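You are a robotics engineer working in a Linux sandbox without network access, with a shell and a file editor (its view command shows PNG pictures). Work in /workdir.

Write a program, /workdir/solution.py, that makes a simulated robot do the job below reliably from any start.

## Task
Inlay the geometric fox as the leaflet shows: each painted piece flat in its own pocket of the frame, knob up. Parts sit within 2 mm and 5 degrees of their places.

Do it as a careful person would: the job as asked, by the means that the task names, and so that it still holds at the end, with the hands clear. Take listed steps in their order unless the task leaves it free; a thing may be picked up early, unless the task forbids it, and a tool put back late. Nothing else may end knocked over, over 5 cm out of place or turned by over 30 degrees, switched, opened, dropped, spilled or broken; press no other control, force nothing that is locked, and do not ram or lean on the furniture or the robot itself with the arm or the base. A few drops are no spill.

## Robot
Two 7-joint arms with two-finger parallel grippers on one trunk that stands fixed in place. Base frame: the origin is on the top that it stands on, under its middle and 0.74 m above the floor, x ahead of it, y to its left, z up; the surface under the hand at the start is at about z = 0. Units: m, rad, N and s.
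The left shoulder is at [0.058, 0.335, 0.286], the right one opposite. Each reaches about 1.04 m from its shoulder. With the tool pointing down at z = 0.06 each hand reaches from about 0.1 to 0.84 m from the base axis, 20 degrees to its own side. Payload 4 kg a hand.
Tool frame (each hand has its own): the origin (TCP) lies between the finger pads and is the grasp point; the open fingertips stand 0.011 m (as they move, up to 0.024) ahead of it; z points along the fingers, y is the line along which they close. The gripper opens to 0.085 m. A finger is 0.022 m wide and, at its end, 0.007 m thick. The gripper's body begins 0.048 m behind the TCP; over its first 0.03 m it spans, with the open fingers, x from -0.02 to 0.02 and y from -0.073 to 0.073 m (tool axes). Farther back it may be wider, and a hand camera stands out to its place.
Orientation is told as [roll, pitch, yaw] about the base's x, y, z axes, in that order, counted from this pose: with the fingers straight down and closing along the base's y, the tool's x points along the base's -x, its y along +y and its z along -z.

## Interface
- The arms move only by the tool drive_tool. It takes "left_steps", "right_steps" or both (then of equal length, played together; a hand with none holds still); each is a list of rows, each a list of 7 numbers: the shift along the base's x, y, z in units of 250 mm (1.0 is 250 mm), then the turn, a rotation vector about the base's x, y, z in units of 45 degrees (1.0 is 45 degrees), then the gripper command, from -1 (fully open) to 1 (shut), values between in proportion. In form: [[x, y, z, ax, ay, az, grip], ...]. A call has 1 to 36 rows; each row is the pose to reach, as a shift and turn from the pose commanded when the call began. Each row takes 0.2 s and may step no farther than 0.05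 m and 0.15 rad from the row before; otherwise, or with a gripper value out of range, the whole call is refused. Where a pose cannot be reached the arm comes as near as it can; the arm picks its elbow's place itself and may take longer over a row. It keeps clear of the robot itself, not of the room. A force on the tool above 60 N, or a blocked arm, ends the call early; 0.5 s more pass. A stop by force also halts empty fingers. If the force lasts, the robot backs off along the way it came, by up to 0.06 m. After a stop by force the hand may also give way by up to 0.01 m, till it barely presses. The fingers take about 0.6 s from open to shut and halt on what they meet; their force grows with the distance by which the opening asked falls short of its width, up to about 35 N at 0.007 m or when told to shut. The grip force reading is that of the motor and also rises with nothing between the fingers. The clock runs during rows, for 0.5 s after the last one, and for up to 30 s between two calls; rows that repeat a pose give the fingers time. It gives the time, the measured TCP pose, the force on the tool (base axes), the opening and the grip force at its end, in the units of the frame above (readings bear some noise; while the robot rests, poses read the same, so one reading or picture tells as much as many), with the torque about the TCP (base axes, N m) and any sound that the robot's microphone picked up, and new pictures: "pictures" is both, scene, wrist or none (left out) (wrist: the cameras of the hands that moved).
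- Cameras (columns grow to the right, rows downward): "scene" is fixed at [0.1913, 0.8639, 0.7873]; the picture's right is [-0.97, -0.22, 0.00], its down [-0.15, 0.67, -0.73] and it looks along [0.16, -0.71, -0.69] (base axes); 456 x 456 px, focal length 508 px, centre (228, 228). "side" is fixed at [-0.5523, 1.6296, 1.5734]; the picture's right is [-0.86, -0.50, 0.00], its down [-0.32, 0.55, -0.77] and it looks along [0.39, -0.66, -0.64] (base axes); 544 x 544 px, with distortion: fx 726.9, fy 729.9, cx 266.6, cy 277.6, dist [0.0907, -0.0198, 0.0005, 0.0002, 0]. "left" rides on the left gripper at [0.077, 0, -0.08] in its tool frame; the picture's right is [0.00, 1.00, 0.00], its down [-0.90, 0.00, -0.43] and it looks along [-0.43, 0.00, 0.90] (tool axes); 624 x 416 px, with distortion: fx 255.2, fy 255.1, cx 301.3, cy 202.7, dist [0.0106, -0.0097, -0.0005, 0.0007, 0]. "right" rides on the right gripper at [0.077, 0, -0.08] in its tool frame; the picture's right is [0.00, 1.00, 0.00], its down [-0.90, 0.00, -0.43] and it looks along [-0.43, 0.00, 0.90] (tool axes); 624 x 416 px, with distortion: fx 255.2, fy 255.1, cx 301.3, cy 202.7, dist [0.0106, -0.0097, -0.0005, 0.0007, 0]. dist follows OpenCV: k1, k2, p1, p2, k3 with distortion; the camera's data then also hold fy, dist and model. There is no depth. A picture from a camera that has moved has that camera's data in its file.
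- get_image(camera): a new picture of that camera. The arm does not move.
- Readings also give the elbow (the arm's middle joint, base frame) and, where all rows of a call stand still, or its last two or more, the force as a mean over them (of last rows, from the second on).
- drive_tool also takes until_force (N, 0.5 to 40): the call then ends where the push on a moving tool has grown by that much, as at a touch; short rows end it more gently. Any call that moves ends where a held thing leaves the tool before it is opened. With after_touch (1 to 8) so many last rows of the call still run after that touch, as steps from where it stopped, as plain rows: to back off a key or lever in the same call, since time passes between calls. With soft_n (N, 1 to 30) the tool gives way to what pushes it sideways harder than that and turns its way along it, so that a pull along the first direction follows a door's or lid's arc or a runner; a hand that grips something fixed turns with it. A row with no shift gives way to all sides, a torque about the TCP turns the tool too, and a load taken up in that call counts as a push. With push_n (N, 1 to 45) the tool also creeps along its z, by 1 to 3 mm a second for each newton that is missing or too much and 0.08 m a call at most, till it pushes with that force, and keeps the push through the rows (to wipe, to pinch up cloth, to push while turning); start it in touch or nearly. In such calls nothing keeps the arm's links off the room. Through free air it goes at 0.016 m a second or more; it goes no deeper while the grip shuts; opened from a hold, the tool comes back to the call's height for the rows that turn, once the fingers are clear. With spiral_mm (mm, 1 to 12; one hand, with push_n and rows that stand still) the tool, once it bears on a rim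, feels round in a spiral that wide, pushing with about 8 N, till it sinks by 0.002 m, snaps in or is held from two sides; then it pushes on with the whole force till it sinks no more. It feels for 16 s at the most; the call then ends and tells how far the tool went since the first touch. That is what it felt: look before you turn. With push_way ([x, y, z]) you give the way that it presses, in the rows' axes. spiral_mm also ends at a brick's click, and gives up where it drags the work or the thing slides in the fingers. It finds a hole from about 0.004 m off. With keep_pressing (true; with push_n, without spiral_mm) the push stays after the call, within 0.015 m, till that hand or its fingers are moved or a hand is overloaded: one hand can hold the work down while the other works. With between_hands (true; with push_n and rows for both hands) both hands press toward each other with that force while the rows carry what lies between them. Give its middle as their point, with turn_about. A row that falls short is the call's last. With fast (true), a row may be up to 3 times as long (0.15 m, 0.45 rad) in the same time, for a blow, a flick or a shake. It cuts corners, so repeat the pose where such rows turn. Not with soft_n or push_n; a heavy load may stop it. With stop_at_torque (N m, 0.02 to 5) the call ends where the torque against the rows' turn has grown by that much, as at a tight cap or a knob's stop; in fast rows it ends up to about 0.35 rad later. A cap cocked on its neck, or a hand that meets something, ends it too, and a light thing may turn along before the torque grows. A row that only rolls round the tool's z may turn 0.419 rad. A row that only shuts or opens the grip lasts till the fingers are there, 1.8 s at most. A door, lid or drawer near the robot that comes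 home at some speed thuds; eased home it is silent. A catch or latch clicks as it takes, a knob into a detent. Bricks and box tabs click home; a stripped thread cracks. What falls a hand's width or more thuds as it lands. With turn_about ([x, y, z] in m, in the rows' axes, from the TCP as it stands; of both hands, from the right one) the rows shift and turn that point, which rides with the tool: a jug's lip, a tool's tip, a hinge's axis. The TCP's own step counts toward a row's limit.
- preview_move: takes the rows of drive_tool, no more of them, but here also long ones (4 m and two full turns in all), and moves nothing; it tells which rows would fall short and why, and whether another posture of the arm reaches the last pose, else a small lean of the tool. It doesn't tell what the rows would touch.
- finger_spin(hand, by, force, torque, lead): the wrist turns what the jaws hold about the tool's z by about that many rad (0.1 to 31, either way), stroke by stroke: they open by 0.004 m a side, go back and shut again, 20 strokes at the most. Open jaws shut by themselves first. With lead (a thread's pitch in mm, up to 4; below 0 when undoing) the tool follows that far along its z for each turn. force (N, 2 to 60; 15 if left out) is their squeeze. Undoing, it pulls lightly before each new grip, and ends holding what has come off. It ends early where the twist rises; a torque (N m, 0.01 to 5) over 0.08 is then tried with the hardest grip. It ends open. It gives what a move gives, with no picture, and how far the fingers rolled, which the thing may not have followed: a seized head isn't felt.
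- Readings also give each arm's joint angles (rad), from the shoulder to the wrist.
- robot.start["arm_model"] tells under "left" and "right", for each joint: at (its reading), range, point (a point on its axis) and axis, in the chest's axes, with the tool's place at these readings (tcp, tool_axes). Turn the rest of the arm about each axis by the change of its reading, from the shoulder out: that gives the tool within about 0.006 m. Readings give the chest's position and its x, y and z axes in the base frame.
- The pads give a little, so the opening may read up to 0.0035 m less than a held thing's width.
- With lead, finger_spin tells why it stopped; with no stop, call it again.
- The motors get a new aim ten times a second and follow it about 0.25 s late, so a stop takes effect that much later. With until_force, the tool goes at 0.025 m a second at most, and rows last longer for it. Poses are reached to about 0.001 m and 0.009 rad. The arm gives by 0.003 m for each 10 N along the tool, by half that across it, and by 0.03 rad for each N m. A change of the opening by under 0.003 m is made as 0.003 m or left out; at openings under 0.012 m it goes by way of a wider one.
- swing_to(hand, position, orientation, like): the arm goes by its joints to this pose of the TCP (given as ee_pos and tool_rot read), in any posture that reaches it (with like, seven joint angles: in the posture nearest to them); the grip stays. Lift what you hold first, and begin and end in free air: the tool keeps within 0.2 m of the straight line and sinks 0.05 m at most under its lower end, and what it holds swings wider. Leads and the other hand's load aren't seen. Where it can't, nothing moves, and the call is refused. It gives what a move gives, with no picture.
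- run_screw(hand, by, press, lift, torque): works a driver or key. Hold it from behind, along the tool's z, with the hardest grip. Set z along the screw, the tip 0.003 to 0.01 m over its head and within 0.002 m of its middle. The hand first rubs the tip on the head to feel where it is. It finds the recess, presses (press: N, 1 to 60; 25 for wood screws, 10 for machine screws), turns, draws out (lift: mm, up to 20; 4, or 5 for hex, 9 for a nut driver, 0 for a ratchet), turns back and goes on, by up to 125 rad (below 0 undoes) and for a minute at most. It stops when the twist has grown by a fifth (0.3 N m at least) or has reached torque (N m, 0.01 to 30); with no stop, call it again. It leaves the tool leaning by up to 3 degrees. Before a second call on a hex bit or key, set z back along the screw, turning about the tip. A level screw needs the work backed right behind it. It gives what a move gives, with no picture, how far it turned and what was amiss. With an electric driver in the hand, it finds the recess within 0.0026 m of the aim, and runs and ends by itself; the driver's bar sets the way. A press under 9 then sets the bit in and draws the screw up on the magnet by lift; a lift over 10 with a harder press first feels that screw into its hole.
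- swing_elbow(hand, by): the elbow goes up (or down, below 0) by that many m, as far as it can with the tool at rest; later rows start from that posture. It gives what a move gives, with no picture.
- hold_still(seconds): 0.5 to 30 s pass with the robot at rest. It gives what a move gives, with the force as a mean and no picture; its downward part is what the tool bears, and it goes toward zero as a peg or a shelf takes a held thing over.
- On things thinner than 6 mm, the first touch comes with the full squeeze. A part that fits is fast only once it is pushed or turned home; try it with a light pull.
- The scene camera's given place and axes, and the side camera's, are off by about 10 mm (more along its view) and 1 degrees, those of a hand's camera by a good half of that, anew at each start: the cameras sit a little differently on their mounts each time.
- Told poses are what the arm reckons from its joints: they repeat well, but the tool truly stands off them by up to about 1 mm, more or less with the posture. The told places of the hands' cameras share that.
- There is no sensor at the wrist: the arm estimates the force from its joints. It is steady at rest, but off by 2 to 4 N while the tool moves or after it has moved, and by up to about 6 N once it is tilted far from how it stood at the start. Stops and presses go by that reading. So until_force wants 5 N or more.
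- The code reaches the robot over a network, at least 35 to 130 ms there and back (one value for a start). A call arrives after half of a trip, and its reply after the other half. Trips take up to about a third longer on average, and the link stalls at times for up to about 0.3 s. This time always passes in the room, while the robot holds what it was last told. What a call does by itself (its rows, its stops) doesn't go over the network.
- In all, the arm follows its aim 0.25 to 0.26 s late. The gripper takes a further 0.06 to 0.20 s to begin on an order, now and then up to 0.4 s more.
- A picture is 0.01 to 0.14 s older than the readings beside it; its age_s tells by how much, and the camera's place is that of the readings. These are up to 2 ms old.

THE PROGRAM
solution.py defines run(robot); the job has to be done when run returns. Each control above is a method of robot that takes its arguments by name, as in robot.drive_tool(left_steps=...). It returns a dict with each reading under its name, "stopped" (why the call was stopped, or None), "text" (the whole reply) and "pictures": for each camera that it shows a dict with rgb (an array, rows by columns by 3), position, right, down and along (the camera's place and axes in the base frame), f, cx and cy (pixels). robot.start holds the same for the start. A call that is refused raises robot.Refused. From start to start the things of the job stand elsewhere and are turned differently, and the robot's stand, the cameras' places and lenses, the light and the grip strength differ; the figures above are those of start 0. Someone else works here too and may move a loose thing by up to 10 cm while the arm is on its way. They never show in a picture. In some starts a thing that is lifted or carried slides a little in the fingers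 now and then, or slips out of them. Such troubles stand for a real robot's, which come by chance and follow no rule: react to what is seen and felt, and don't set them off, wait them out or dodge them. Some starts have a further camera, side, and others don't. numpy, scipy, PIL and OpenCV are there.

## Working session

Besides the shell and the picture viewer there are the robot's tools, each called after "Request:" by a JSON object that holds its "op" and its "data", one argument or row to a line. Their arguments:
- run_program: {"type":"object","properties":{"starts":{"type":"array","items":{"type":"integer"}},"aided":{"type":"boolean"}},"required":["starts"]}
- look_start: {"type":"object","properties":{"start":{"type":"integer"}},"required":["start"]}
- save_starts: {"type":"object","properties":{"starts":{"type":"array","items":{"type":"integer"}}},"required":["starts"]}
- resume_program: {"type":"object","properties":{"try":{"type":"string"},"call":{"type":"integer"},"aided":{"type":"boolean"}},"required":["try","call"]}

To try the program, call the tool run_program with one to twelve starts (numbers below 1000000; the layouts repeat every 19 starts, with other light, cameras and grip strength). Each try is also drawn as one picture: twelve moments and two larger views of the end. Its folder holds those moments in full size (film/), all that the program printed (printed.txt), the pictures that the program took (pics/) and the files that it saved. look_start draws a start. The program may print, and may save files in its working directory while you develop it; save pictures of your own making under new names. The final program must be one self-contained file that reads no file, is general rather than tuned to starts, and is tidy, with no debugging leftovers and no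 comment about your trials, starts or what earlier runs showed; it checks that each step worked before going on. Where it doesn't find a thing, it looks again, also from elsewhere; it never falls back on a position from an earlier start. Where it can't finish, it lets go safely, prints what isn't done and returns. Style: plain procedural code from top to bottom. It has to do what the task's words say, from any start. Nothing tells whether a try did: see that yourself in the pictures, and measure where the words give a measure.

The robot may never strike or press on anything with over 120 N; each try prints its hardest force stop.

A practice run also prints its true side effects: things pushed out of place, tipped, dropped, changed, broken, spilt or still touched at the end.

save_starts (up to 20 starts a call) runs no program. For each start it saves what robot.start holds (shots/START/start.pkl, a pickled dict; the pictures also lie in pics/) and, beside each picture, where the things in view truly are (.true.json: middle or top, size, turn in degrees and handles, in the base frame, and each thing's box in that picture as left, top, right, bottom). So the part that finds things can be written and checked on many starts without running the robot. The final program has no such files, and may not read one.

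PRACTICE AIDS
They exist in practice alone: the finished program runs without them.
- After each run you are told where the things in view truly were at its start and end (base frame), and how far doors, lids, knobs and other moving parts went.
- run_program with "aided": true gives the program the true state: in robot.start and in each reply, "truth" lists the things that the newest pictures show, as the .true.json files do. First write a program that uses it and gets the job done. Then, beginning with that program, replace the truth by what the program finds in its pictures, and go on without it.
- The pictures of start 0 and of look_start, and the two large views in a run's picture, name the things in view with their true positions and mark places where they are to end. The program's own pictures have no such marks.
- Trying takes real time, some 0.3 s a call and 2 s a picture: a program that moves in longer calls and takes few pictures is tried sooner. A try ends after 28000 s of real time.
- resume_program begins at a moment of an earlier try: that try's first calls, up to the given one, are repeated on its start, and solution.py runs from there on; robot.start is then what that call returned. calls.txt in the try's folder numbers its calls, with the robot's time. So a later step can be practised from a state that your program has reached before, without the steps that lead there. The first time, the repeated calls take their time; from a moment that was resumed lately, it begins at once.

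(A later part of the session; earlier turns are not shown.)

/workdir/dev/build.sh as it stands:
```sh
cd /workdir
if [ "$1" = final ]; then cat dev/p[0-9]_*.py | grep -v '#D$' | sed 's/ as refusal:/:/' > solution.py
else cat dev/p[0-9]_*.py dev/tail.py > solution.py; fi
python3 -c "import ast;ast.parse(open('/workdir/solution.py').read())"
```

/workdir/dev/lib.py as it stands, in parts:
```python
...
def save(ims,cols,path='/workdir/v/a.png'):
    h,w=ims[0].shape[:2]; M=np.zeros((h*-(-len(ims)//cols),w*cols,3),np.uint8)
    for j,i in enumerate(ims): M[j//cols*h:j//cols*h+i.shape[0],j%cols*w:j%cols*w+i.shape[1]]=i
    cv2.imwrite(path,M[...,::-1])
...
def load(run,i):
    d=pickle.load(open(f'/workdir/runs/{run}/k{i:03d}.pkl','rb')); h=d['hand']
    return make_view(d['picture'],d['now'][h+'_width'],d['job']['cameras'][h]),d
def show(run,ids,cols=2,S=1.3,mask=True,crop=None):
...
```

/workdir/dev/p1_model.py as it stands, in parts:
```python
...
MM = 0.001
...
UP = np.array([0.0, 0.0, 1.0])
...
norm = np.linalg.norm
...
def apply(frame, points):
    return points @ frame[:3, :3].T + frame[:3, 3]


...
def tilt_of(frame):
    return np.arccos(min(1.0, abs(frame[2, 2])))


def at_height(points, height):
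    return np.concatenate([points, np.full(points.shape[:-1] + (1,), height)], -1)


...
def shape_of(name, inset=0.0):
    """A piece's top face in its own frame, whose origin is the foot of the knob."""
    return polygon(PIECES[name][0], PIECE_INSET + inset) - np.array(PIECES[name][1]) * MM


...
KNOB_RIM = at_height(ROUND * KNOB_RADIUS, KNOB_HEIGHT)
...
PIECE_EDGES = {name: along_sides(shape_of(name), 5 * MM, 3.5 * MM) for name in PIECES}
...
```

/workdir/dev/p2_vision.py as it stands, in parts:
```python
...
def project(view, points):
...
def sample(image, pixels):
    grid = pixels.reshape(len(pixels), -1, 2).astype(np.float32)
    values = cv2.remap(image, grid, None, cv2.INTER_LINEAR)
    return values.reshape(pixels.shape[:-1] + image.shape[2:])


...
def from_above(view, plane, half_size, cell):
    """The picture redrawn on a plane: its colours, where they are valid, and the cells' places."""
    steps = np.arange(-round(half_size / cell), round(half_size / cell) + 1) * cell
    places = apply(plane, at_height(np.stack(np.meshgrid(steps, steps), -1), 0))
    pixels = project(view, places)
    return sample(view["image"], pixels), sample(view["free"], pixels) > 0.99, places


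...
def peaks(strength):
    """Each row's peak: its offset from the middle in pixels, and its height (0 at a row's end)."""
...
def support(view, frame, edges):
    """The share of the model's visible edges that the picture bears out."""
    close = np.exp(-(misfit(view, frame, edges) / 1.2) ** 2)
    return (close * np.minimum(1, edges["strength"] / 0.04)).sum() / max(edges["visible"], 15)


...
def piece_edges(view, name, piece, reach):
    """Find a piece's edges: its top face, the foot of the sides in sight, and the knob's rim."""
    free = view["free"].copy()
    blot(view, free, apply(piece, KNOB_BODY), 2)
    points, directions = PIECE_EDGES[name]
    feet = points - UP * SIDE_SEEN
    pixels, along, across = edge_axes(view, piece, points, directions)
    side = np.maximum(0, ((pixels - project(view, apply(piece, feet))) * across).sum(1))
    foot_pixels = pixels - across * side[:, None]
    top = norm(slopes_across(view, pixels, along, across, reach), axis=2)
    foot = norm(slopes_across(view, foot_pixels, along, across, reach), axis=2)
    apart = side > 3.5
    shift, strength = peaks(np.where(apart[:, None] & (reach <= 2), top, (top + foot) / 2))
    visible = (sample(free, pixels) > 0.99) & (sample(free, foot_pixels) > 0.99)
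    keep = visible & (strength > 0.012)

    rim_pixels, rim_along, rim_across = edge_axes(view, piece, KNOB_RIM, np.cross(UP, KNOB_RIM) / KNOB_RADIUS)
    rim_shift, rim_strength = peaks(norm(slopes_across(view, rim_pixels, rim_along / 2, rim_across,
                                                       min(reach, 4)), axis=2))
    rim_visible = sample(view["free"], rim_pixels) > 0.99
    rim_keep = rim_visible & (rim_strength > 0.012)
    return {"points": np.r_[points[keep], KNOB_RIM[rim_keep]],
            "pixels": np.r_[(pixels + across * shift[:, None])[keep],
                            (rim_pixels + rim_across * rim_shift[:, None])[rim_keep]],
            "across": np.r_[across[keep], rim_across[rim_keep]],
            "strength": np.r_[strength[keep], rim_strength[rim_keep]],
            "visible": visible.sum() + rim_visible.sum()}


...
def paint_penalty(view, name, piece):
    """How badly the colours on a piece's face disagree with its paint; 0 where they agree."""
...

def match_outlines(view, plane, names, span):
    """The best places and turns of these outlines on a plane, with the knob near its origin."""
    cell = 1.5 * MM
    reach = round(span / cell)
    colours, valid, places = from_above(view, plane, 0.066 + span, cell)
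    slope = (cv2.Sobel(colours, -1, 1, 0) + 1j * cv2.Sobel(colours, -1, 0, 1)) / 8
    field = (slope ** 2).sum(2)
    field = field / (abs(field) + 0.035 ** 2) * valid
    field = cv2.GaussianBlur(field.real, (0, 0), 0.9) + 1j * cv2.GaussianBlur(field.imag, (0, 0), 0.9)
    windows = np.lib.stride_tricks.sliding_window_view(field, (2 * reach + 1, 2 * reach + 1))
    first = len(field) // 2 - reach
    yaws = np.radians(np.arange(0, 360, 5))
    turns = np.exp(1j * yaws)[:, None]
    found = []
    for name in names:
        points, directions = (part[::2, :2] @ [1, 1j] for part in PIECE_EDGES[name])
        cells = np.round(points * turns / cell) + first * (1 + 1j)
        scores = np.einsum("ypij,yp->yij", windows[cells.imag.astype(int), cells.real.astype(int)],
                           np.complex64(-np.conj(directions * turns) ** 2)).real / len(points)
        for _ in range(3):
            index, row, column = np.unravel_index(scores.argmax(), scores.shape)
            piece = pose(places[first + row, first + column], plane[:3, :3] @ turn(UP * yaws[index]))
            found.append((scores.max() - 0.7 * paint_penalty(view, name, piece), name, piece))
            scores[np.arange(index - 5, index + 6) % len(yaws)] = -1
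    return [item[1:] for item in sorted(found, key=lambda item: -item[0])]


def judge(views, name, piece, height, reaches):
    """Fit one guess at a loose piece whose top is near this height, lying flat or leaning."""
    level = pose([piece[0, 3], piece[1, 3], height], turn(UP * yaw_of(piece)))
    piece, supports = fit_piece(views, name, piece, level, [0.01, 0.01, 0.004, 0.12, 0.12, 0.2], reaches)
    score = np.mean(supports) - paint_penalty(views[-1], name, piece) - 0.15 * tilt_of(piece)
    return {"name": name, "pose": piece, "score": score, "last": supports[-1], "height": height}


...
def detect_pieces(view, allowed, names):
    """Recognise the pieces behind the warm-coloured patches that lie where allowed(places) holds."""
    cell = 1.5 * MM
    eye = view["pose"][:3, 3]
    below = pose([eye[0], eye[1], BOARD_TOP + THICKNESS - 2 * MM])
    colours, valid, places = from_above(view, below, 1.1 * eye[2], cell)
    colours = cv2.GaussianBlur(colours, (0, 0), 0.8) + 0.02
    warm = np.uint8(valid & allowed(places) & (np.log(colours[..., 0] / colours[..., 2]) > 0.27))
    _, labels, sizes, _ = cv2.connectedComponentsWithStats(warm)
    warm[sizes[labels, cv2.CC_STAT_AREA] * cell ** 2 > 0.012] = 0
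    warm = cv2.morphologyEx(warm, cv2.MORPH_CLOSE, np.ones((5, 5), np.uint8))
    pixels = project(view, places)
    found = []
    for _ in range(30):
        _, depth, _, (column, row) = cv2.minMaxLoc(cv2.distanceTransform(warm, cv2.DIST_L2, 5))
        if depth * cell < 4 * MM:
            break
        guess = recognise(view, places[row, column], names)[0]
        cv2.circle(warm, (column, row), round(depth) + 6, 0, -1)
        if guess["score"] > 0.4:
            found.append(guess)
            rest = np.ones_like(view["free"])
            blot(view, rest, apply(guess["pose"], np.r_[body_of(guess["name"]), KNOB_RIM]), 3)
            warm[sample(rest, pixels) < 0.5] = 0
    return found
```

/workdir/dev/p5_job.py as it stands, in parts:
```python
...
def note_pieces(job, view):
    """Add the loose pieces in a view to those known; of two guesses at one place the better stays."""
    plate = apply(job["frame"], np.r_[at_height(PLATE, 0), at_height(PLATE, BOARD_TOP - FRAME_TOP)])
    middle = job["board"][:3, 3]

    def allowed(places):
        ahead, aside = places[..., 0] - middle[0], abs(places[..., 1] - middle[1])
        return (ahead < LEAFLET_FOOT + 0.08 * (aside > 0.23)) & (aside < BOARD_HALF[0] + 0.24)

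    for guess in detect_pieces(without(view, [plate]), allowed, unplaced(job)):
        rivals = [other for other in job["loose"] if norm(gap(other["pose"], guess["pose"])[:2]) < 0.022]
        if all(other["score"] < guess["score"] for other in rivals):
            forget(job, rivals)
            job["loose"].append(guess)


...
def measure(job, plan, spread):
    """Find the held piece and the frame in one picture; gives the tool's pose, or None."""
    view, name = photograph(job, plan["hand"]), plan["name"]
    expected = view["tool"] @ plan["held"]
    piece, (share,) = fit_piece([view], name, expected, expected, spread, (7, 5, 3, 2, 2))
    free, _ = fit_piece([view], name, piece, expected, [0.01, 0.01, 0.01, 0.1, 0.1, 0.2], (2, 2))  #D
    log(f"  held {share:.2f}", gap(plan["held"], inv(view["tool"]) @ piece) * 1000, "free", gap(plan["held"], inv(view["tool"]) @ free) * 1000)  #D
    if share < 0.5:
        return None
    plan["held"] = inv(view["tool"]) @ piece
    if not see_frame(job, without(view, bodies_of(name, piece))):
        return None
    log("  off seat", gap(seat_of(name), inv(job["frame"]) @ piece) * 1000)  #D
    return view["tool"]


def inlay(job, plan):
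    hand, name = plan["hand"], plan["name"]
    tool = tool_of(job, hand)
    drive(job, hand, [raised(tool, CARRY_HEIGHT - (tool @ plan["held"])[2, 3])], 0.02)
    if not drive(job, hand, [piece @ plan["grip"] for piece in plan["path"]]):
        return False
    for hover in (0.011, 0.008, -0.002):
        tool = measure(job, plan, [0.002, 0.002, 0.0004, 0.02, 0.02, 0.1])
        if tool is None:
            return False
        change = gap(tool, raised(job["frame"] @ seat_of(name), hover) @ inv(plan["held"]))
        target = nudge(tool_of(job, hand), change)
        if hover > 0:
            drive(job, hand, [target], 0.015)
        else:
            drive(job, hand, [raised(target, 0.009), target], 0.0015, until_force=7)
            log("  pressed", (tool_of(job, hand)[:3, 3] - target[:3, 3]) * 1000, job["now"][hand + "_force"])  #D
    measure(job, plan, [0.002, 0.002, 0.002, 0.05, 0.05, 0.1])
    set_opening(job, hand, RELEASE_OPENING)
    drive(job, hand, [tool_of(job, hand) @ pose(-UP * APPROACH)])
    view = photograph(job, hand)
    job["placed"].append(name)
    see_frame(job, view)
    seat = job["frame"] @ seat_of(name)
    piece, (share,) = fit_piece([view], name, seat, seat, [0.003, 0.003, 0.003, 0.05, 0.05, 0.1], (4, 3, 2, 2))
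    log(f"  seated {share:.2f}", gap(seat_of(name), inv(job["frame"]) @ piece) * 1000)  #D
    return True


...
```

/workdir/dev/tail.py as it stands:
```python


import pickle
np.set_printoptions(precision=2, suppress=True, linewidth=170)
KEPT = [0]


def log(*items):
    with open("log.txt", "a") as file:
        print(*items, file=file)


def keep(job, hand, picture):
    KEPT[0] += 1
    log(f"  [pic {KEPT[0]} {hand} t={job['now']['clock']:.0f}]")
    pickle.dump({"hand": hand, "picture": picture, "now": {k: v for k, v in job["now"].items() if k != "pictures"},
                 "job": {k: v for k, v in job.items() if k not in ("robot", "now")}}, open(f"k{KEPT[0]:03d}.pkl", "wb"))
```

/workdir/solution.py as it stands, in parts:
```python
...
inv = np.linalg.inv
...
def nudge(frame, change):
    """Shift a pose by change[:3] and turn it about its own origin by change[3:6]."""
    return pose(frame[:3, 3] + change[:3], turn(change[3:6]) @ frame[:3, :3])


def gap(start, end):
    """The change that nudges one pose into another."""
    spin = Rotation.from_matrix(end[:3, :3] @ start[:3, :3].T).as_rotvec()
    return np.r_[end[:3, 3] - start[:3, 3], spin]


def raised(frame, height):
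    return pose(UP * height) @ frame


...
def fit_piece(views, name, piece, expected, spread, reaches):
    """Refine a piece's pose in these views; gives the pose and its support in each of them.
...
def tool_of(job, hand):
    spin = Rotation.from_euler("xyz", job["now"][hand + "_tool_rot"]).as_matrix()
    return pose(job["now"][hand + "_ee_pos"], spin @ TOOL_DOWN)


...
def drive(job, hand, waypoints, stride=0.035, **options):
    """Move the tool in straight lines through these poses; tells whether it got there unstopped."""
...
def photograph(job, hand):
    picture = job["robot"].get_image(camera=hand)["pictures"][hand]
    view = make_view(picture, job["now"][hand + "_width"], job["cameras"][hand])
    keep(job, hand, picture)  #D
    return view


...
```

View /workdir/v/a.png

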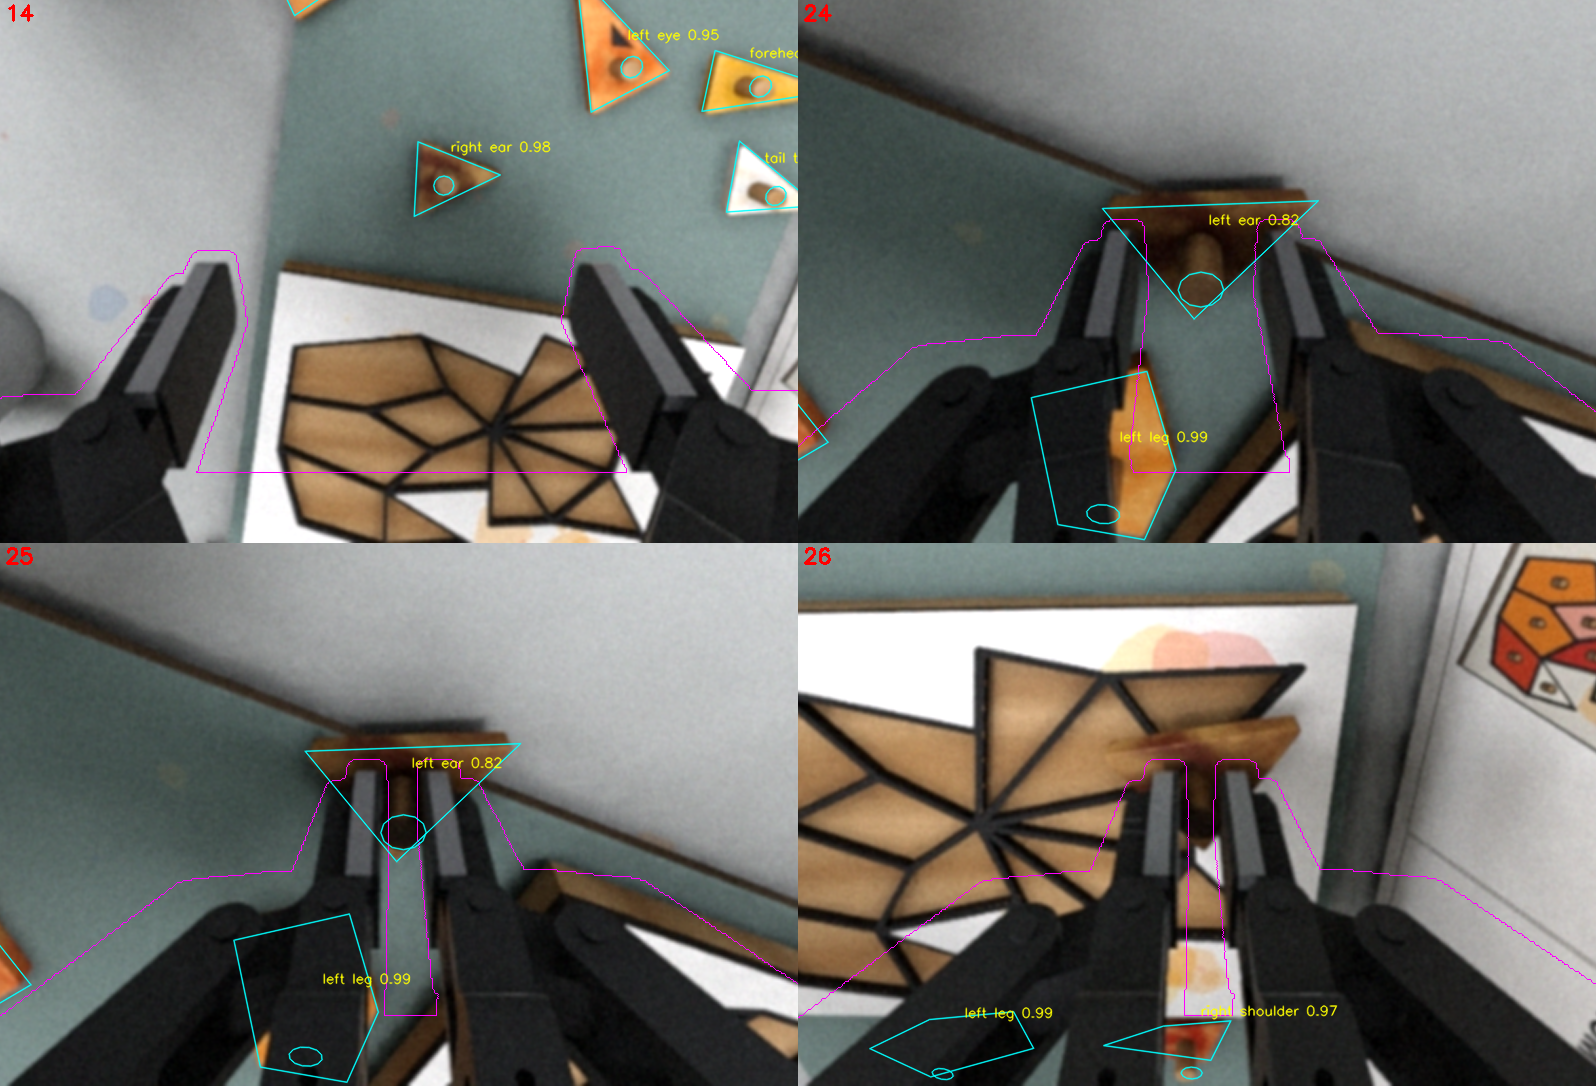

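```bash
cd /workdir; cat runs/006_start13/calls.txt | tail -12; cat dev/p[0-9]_*.py dev/tail.py > solution.py; cat >> solution.py <<'E'


def run(robot):
    d = pickle.load(open('/workdir/runs/006_start13/k025.pkl', 'rb'))
    job = dict(d['job'], robot=robot, now=robot.start); h = 'left'
    g = [g for g in job['loose'] if g['name'] == 'left ear' and g['pose'][0, 3] > .1][-1]
    v = photograph(job, h); held = inv(v['tool']) @ g['pose']
    def m(tag):
        v = photograph(job, h); e = v['tool'] @ held
        p, s = fit_piece([v], 'left ear', e, e, [.003, .003, .0004, .02, .02, .2], (9, 7, 5, 3, 2, 2))
        log(tag, s, gap(held, inv(v['tool']) @ p) * 1000, job['now'][h + '_width'], job['now'][h + '_gripper_force'])
    m('grasped')
    t = tool_of(job, h)
    drive(job, h, [raised(t, .03)], .02); m('lifted')
    job['now'] = robot.hold_still(seconds=5); m('held 5 s')
    t = raised(t, .06)
    drive(job, h, [t], .02); m('lifted more')
    drive(job, h, [nudge(t, np.array([0, .1, 0, 0, 0, 0]))]); drive(job, h, [t]); m('shifted')
    drive(job, h, [nudge(t, np.array([0, 0, 0, 0, 0, -1.]))]); m('turned')
    drive(job, h, [t]); m('turned back')
    for i in range(4):
        drive(job, h, [nudge(t, np.array([0, .15, 0, 0, 0, -1.5])), t]); m('both')
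E
```

```text
47 134.3 s drive_tool
48 134.4 s get_image
49 135.8 s drive_tool
50 135.9 s get_image
51 138.2 s drive_tool
52 138.3 s get_image
53 139.8 s drive_tool
54 139.9 s get_image
55 141.3 s drive_tool
56 147.2 s drive_tool
57 152.0 s drive_tool
58 152.1 s get_image
```

Request:
{"op": "resume_program", "data": {
  "try": "006_start13",
  "call": 53,
  "aided": true
}}

```text
start 13: the program ran to its end; ended at 187 s after 27 calls; force stops 0; side effects: inlay ear l is still touched; picture: runs/007_start13/film.png
truly, at the start (base frame, m): fox frame middle [0.353, 0.0, 0.018], turned -90.0 degrees; left ear piece middle [0.202, -0.16, 0.02], turned 25.0 degrees; right ear piece middle [0.294, 0.186, 0.02], turned -51.0 degrees; forehead piece middle [0.467, 0.266, 0.02], turned 96.0 degrees; left eye piece middle [0.377, 0.272, 0.02], turned -171.0 degrees; right eye piece middle [0.462, -0.341, 0.02], turned -136.0 degrees; left cheek piece middle [0.184, -0.326, 0.018], turned -166.0 degrees; right cheek piece middle [0.307, 0.372, 0.02], turned -27.0 degrees; chest piece middle [0.416, -0.443, 0.012], turned 109.0 degrees; left shoulder piece middle [0.427, 0.366, 0.02], turned 112.0 degrees; right shoulder piece middle [0.43, -0.148, 0.02], turned -118.0 degrees; left leg piece middle [0.298, -0.158, 0.02], turned 99.0 degrees; right leg piece middle [0.208, 0.304, 0.02], turned 158.0 degrees; tail piece middle [0.325, -0.285, 0.02], turned -39.0 degrees; tail tip piece middle [0.489, 0.209, 0.02], turned -91.0 degrees; inlay drawing board middle [0.353, 0.0, 0.004], turned -90.0 degrees
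truly, at the end (base frame, m): fox frame middle [0.353, 0.0, 0.018], turned -90.0 degrees; left ear piece middle [0.202, -0.16, 0.077], turned 32.0 degrees; right ear piece middle [0.294, 0.186, 0.02], turned -51.0 degrees; forehead piece middle [0.467, 0.266, 0.02], turned 96.0 degrees; left eye piece middle [0.377, 0.272, 0.02], turned -172.0 degrees; right eye piece middle [0.462, -0.341, 0.02], turned -136.0 degrees; left cheek piece middle [0.184, -0.326, 0.018], turned -166.0 degrees; right cheek piece middle [0.307, 0.372, 0.02], turned -27.0 degrees; chest piece middle [0.416, -0.443, 0.012], turned 109.0 degrees; left shoulder piece middle [0.427, 0.366, 0.02], turned 112.0 degrees; right shoulder piece middle [0.43, -0.148, 0.02], turned -118.0 degrees; left leg piece middle [0.298, -0.158, 0.02], turned 99.0 degrees; right leg piece middle [0.208, 0.304, 0.02], turned 158.0 degrees; tail piece middle [0.325, -0.285, 0.02], turned -39.0 degrees; tail tip piece middle [0.489, 0.209, 0.02], turned -91.0 degrees; folded shirt middle [0.103, -0.745, 0.031], turned -89.0 degrees
```

```bash
cd /workdir; grep -v pic runs/007_start13/log.txt; python3 -c "
exec(open('dev/lib.py').read())
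show('007_start13',[2,3,4,5,6,7,8,12],4,2.6,False,(235,190,385,320))"
```

```text
grasped [np.float64(0.37377427596635976)] [  3.19  -3.79   0.02  -5.1   -0.65 183.77] 0.0121 23.9
lifted [np.float64(0.6243148849886357)] [-0.21 -0.39  0.02 -1.68  0.19  1.04] 0.0121 24.1
held 5 s [np.float64(0.6540659530161503)] [ -0.75   0.39   0.08   3.09   1.98 -26.41] 0.0121 24.1
lifted more [np.float64(0.5892720241859934)] [-0.2  -0.25  0.01 -1.81 -1.37  0.76] 0.0121 24.1
shifted [np.float64(0.5336057430785575)] [   1.44   -0.92    0.06    4.26   -1.96 -140.38] 0.0116 24.2
turned [np.float64(0.6315663772728208)] [   1.26   -0.58    0.07    3.35   -2.63 -154.93] 0.0116 23.8
turned back [np.float64(0.5654928949755247)] [   1.19   -0.94    0.03    2.01   -0.1  -146.67] 0.0116 23.6
both [np.float64(0.4749905820801645)] [   1.68   -0.74    0.09    0.29   -3.55 -139.77] 0.0116 24.0
both [np.float64(0.5303471992219883)] [   2.14   -0.48    0.14    3.77    1.73 -126.49] 0.0116 23.7
both [np.float64(0.5587918598308508)] [   1.24   -1.11   -0.      0.47    2.22 -145.04] 0.0116 23.7
both [np.float64(0.5394200676650533)] [   1.29   -0.74    0.02   -0.16   -2.49 -153.09] 0.0116 23.3
```

View /workdir/v/a.png

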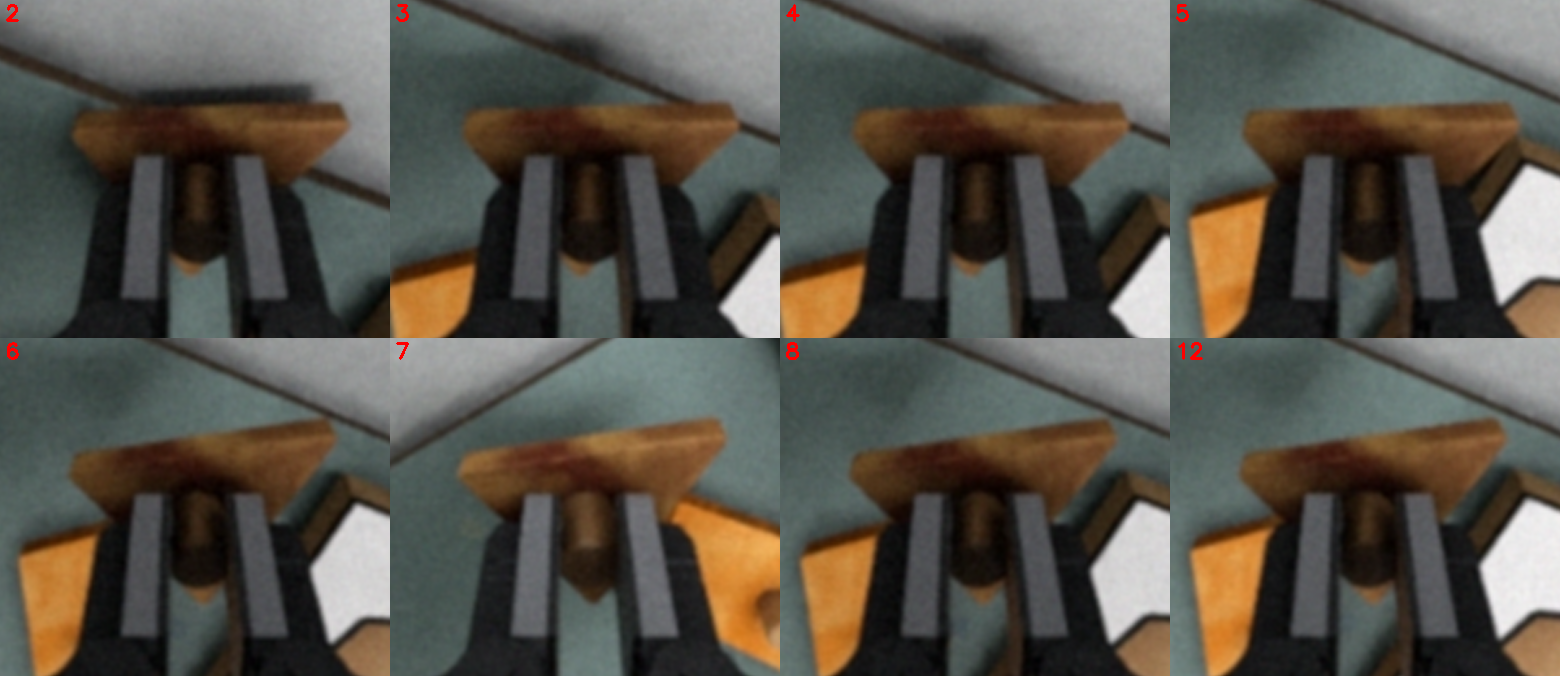

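```bash
cd /workdir; cat > /tmp/t.py <<'E'
exec(open('/workdir/dev/lib.py').read())
v,d=load('007_start13',1); g=[g for g in d['job']['loose'] if g['name']=='left ear' and g['pose'][0,3]>.1][-1]
held=inv(v['tool'])@g['pose']; print(held)
ims=[]
for i in (3,5):
    v,d=load('007_start13',i); e=v['tool']@held
    im=cv2.resize(np.uint8(np.clip(d['picture']['rgb']*1.6,0,255)),None,fx=12,fy=12,interpolation=cv2.INTER_CUBIC)
    px=lambda P: np.int32(((project(v,P)+.5)*12-.5)*16)
    for z,c in ((0,(0,255,255)),(-.008,(255,255,0))): cv2.polylines(im,[px(apply(e,at_height(shape_of('left ear'),z)))],True,c,1,cv2.LINE_AA,4)
    cv2.polylines(im,[px(apply(e,KNOB_RIM))],True,(0,255,0),1,cv2.LINE_AA,4)
    ims.append(im[220*12:305*12,250*12:378*12])
save(ims[1:],1)
E
python3 /tmp/t.py
```

```text
[[-1.     0.    -0.001 -0.   ]
 [ 0.     1.    -0.    -0.   ]
 [ 0.001 -0.    -1.     0.028]
 [ 0.     0.     0.     1.   ]]
```

View /workdir/v/a.png

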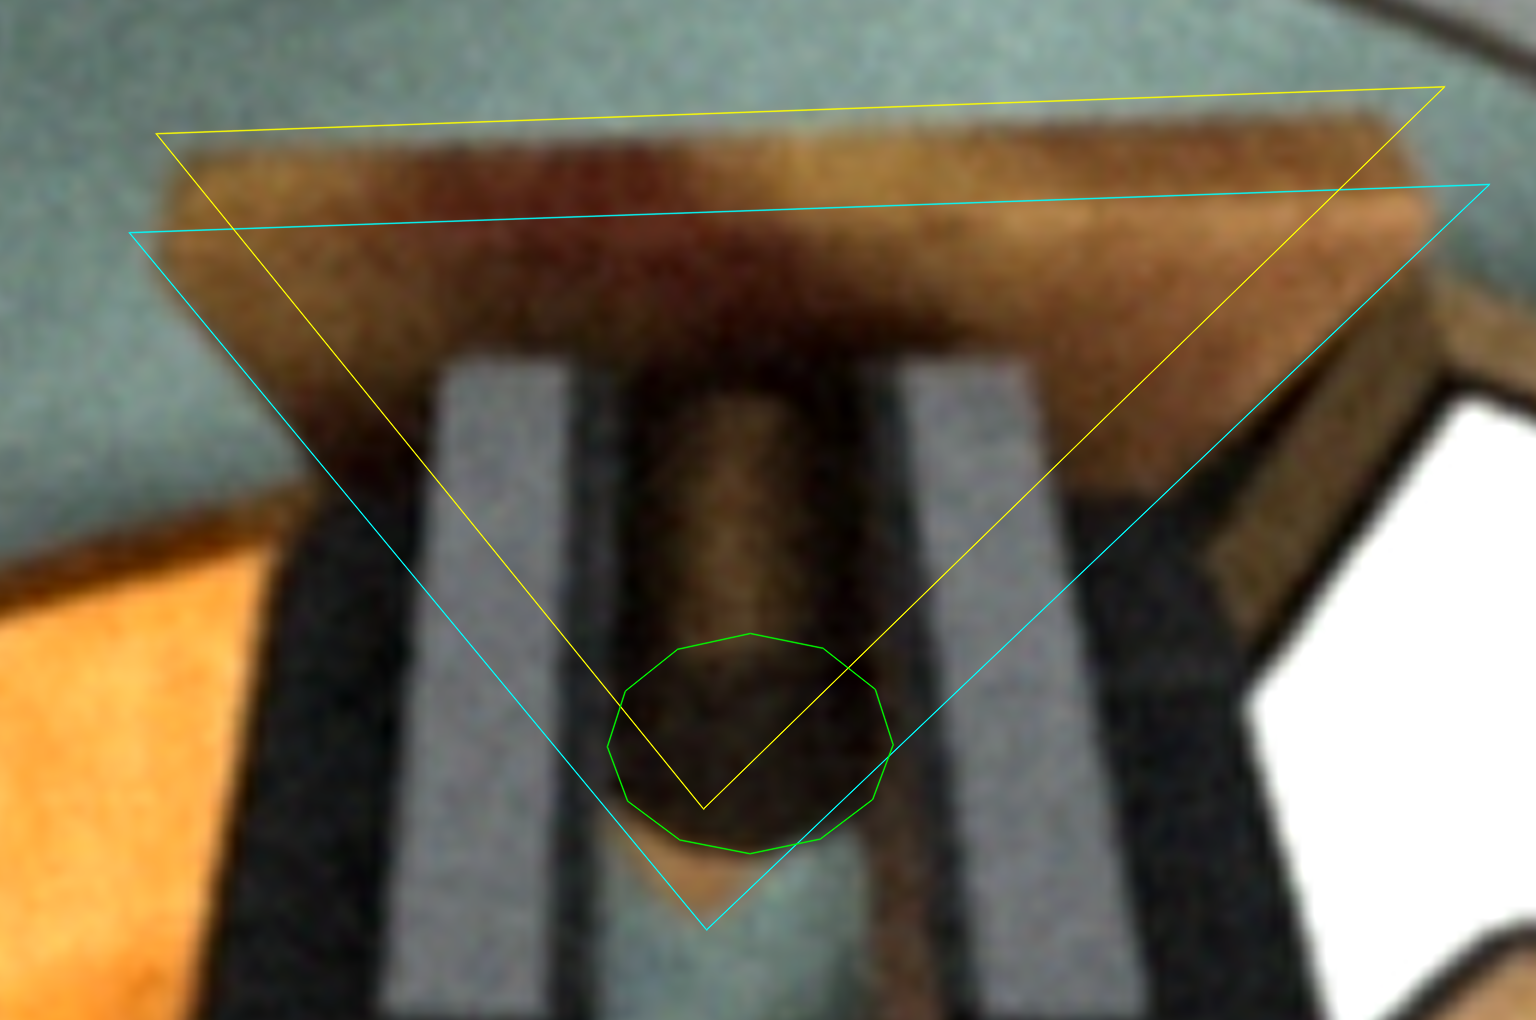

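```bash
cd /workdir; python3 - <<'E'
p='/workdir/dev/p2_vision.py'; s=open(p).read()
s=s.replace("""    apart = side > 3.5
    shift, strength = peaks(np.where(apart[:, None] & (reach <= 2), top, (top + foot) / 2))
""","""    apart = (side > 3.5)[:, None] & (reach <= 2)
    shift, strength = peaks(foot if view.get("in air") else np.where(apart, top, (top + foot) / 2))
""")
s=s.replace("""    score = np.mean(supports) - paint_penalty(views[-1], name, piece) - 0.15 * tilt_of(piece)
""","""    score = np.mean(supports) - paint_penalty(views[0], name, piece) - 0.15 * tilt_of(piece)
    score -= outline_penalty(views[0], name, piece)
""")
s=s.replace('''def match_outlines(''','''def outline_penalty(view, name, piece):
    """A penalty for the part of an outline that is out of sight, or alike in colour on both sides."""
    points, directions = PIECE_EDGES[name]
    inward = np.cross(UP, directions) * 3 * MM
    inner, outer = (project(view, apply(piece, points + shift)) for shift in (inward, -2 * inward))
    seen = sample(view["free"], inner) > 0.99
    alike = norm(np.log((sample(view["image"], inner) + 0.02) / (sample(view["image"], outer) + 0.02)), axis=1) < 0.15
    return max(0, 0.85 - seen.mean()) + 0.5 * (seen & alike).mean()


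def match_outlines(''')
s=s.replace("""    warm = np.uint8(valid & allowed(places)""","""    warm = np.uint8(valid & allowed(places)""")
s=s.replace("    colours, valid, places = from_above(view, below, 1.1 * eye[2], cell)\n","    colours, valid, places = from_above(view, below, 1.1 * eye[2], cell)\n    valid &= norm(places - below[:3, 3], axis=2) < 1.1 * eye[2]\n")
s+='''def fit_held(view, name, expected):
    """Fit a held piece, which may have slid down and turned on its knob; gives pose and support."""
    view = dict(view, **{"in air": True})
    spread = [0.0006, 0.0006, 0.003, 0.015, 0.015, 0.2]
    fits = []
    for drop in (0, 3 * MM, 6 * MM):
        for spin in np.arange(-3, 4) * 0.08:
            start = nudge(expected, np.r_[-UP * drop, UP * spin])
            piece, (share,) = fit_piece([view], name, start, expected, spread, (4, 2.5, 2))
            fits.append((share - 0.03 * norm(gap(expected, piece) / spread), piece, share))
    return max(fits, key=lambda fit: fit[0])[1:]


'''
open(p,'w').write(s)
p='/workdir/dev/p5_job.py'; s=open(p).read()
s=s.replace("piece, (share,) = fit_piece([view], name, expected, expected, spread, (7, 5, 3, 2, 2))","piece, share = fit_held(view, name, expected)")
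s=s.replace("""    free, _ = fit_piece([view], name, piece, expected, [0.01, 0.01, 0.01, 0.1, 0.1, 0.2], (2, 2))  #D
""","").replace(""", "free", gap(plan["held"], inv(view["tool"]) @ free) * 1000)""",")")
open(p,'w').write(s)
E
cat > /tmp/t.py <<'E'
exec(open('/workdir/dev/lib.py').read())
import time
v,d=load('007_start13',1); g=[g for g in d['job']['loose'] if g['name']=='left ear' and g['pose'][0,3]>.1][-1]
held=inv(v['tool'])@g['pose']
for SIDE_SEEN in (.006,.0068):
  for r,i in [('007_start13',i) for i in range(2,13)]+[('006_start13',26)]:
    v,d=load(r,i); e=v['tool']@held; t=time.time()
    p,s=fit_held(v,'left ear',e); print(i,round(s,2),gap(held,inv(v['tool'])@p)*1000,round(time.time()-t,2))
J=load('006_start13',22)[1]['job']; J['loose']=[]
for i in range(11,22): note_pieces(J,load('006_start13',i)[0])
print([(g["name"], round(float(g["score"]), 2), g["pose"][:2, 3].round(2).tolist()) for g in J["loose"]])
E
python3 /tmp/t.py
```

```text
2 0.77 [ 0.165 -0.337 -0.024 -1.341 -1.655  3.962] 0.13
3 0.8 [ 0.147 -0.3   -0.03  -1.493 -0.822  1.518] 0.12
4 0.82 [ 0.173 -0.303 -0.011 -2.589 -0.674 -0.096] 0.13
5 0.88 [ 0.079 -0.153 -0.126 -1.389 -2.072  0.74 ] 0.13
6 0.87 [   0.193   -0.198    3.05     1.88    -0.379 -126.283] 0.14
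7 0.83 [   0.214   -0.247    3.052    0.244   -1.411 -126.624] 0.13
8 0.91 [   0.194   -0.142    3.044    0.578   -1.254 -126.628] 0.13
9 0.91 [   0.192   -0.19     2.979   -0.129   -1.257 -126.374] 0.13
10 0.92 [   0.219   -0.222    2.942   -0.535   -0.15  -125.555] 0.13
11 0.92 [   0.191   -0.16     3.094    1.014   -1.385 -125.554] 0.12
12 0.92 [   0.22    -0.156    2.992    0.199   -0.552 -125.298] 0.12
26 0.77 [   0.205   -0.09     3.639   -0.919   -0.004 -123.402] 0.12
2 0.83 [-0.079 -0.433 -0.039 -0.812 -0.264  7.351] 0.13
3 0.82 [-0.074 -0.279 -0.105 -1.171  0.549 -0.006] 0.12
4 0.82 [-0.062 -0.263 -0.12  -0.892  0.738 -1.436] 0.12
5 0.89 [-0.128 -0.192 -0.176 -0.501  0.498  1.584] 0.13
6 0.84 [  -0.011   -0.126    2.877    1.041    0.652 -128.739] 0.13
7 0.84 [   0.037   -0.306    2.85     0.801   -0.458 -125.165] 0.13
8 0.88 [  -0.006   -0.127    2.894    1.389    1.157 -125.881] 0.12
9 0.88 [  -0.05    -0.179    2.915    0.638   -0.354 -124.893] 0.13
10 0.9 [   0.001   -0.196    2.865    0.868    1.319 -125.482] 0.14
11 0.89 [  -0.009   -0.155    2.906    0.598    0.992 -125.499] 0.13
12 0.89 [  -0.021   -0.167    2.866    0.554    0.43  -125.256] 0.13
26 0.74 [   0.052   -0.316    3.206    0.817    0.494 -123.378] 0.12
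[('tail tip', 0.93, [0.48, 0.2]), ('right leg', 0.99, [0.21, 0.31]), ('left shoulder', 0.97, [0.42, 0.36]), ('forehead', 0.94, [0.45, 0.26]), ('right cheek', 0.46, [0.19, 0.63]), ('right ear', 0.98, [0.29, 0.18]), ('right cheek', 0.56, [-0.07, 0.4]), ('left cheek', 0.53, [-0.07, 0.47]), ('chest', 0.57, [-0.07, 0.35]), ('left eye', 0.97, [0.38, 0.26]), ('left cheek', 0.47, [-0.07, 0.22]), ('right cheek', 0.95, [0.32, 0.36]), ('right cheek', 0.47, [-0.07, 0.29]), ('left ear', 0.59, [0.21, 0.29]), ('left cheek', 0.4, [-0.08, -0.12]), ('left cheek', 0.58, [0.18, -0.15]), ('tail tip', 0.54, [0.17, -0.29]), ('left leg', 0.98, [0.3, -0.16]), ('left ear', 0.66, [0.3, -0.29]), ('chest', 0.95, [0.41, -0.45]), ('left cheek', 0.47, [-0.07, -0.41]), ('left cheek', 0.88, [0.2, -0.32]), ('tail', 0.98, [0.33, -0.29]), ('right eye', 0.98, [0.47, -0.35]), ('right shoulder', 0.97, [0.44, -0.15]), ('left ear', 0.93, [0.2, -0.16])]
```

```bash
cd /workdir; sed -i 's/\[:2\]) < 0.022\]/[:2]) < 0.026]/' dev/p5_job.py; sed -i 's/for hover in (0.011, 0.008, -0.002)/for hover in (0.012, 0.008, -0.002)/' dev/p5_job.py; sh dev/build.sh
```

```text
(no output)
```

Request:
{"op": "run_program", "data": {
  "starts": [13],
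  "aided": true
}}

```text
start 13: the program ran to its end; ended at 189 s after 80 calls; force stops 0; side effects: none; picture: runs/008_start13/film.png
truly, at the start (base frame, m): fox frame middle [0.353, 0.0, 0.018], turned -90.0 degrees; left ear piece middle [0.202, -0.16, 0.02], turned 25.0 degrees; right ear piece middle [0.294, 0.186, 0.02], turned -51.0 degrees; forehead piece middle [0.467, 0.266, 0.02], turned 96.0 degrees; left eye piece middle [0.377, 0.272, 0.02], turned -171.0 degrees; right eye piece middle [0.462, -0.341, 0.02], turned -136.0 degrees; left cheek piece middle [0.184, -0.326, 0.018], turned -166.0 degrees; right cheek piece middle [0.307, 0.372, 0.02], turned -27.0 degrees; chest piece middle [0.416, -0.443, 0.012], turned 109.0 degrees; left shoulder piece middle [0.427, 0.366, 0.02], turned 112.0 degrees; right shoulder piece middle [0.43, -0.148, 0.02], turned -118.0 degrees; left leg piece middle [0.298, -0.158, 0.02], turned 99.0 degrees; right leg piece middle [0.208, 0.304, 0.02], turned 158.0 degrees; tail piece middle [0.325, -0.285, 0.02], turned -39.0 degrees; tail tip piece middle [0.489, 0.209, 0.02], turned -91.0 degrees; inlay drawing board middle [0.353, 0.0, 0.004], turned -90.0 degrees
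truly, at the end (base frame, m): fox frame middle [0.353, 0.0, 0.018], turned -90.0 degrees; left ear piece middle [0.449, 0.064, 0.034], turned -90.0 degrees; right ear piece middle [0.443, -0.017, 0.039], turned -78.0 degrees; forehead piece middle [0.467, 0.266, 0.02], turned 96.0 degrees; left eye piece middle [0.377, 0.272, 0.02], turned -172.0 degrees; right eye piece middle [0.462, -0.341, 0.02], turned -136.0 degrees; left cheek piece middle [0.184, -0.326, 0.018], turned -166.0 degrees; right cheek piece middle [0.307, 0.372, 0.02], turned -27.0 degrees; chest piece middle [0.416, -0.443, 0.012], turned 109.0 degrees; left shoulder piece middle [0.427, 0.366, 0.02], turned 112.0 degrees; right shoulder piece middle [0.43, -0.148, 0.02], turned -118.0 degrees; left leg piece middle [0.298, -0.158, 0.02], turned 99.0 degrees; right leg piece middle [0.208, 0.304, 0.02], turned 158.0 degrees; tail piece middle [0.325, -0.285, 0.02], turned -39.0 degrees; tail tip piece middle [0.489, 0.209, 0.02], turned -91.0 degrees; inlay drawing board middle [0.353, 0.0, 0.004], turned -90.0 degrees
```

```bash
cd /workdir; sed -n '/^==/,$p' runs/008_start13/log.txt | sed 's/np.float64//g'; tail -8 runs/008_start13/calls.txt; python3 -c "
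exec(open('dev/lib.py').read())
n=len(glob.glob('runs/008_start13/k*.pkl'))
show('008_start13',[28,29,30,n-2,n-1,n],3,1.6,False,(150,90,470,380))"
```

```text
== left ear 1 127.5
 plan left lean 0.00 cost 0.57 [1.3  0.79 0.   1.6  0.02 0.74 1.4 ]
  [pic 22 left t=133]
  examine [('left ear', (0.92)), ('right ear', (0.79)), ('right ear', (0.78))] [ 0.2  -0.16  0.01] yaw 24.5
  settle dz -1.2 tilt 0.008 0.92->0.91
  [pic 23 left t=134]
  examine [('left ear', (0.87)), ('right ear', (0.72)), ('right ear', (0.64))] [ 0.2  -0.16  0.02] yaw 24.6
  settle dz -0.4 tilt 0.007 0.84->0.84
  [pic 24 left t=137]
  width 12.1 [0.3, 0.6, -0.6]
  [pic 25 left t=138]
  [pic 26 left t=150]
  held 0.75 [  -0.03   -0.2     1.07    0.68    1.66 -106.63]
  frame 0.88 [-0.47  0.85  0.11 -1.32 -1.17  0.26]
  off seat [  0.26   1.56  36.27  -0.41   1.24 101.14]
  [pic 27 left t=152]
  held 0.83 [ 0.03 -0.08 -0.11  0.04  0.76 -5.61]
  frame 0.85 [-0.28 -0.05  0.01  0.46 -0.32 -1.32]
  off seat [-0.3  -0.28 12.55 -1.31  1.19 13.46]
  [pic 28 left t=153]
  held 0.81 [ 0.1  -0.24 -0.47 -0.02  0.16  1.14]
  frame 0.85 [0.   0.06 0.16 0.07 0.16 0.11]
  off seat [ 0.29 -0.42  8.28 -1.    1.22 -5.04]
drive ended stopped in row 8 (left hand): the force on the tool changed by as much as was asked; the commanded pose now lies on the row's line, as far along as the tool got [-0.2   0.11 -6.18 -1.48 -2.97  5.04] [-0.1, 1.6, -2.7]
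  pressed [ 0.2  -0.11  6.18] [-0.1, 1.6, -2.7]
  [pic 29 left t=156]
  held 0.78 [ 0.13 -0.08 -0.71 -1.54  0.75 -2.82]
  frame 0.86 [ 0.02 -0.08 -0.26 -0.6  -0.68 -0.4 ]
  off seat [ 0.2   0.28  4.59 -0.04  2.65 -1.97]
  [pic 30 left t=159]
  frame 0.91 [ 0.1   0.04  0.04 -0.76  1.25  0.7 ]
  seated 0.51 [  0.42   1.52   2.49  19.82 -35.14  -2.11]
== right ear 1 158.6
 plan right lean 0.00 cost 0.72 [ 1.15  0.87  0.    1.4   0.02  0.87 -2.05]
  [pic 31 right t=179]
  examine [('right ear', (0.97)), ('right ear', (0.56)), ('right ear', (0.49))] [0.29 0.18 0.02] yaw -50.6
  settle dz -0.9 tilt 0.002 0.97->0.96
  [pic 32 right t=180]
  examine [('right ear', (0.87)), ('right ear', (0.61)), ('right ear', (0.57))] [0.29 0.18 0.02] yaw -50.7
  settle dz 0.8 tilt 0.012 0.83->0.86
  [pic 33 right t=183]
  width 12.1 [0.0, -0.9, 2.1]
  [pic 34 right t=184]
drive ended stopped in row 11 (right hand): the held thing left the tool; the commanded pose is now the measured one [ 0.11  0.45 -0.76 -4.    0.03 -5.04] [-0.6, 1.5, 0.5]
73 180.5 s drive_tool
74 180.6 s get_image
75 183.0 s drive_tool
76 183.1 s get_image
77 184.5 s drive_tool
78 184.6 s get_image
79 186.1 s drive_tool
80 188.8 s drive_tool
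```

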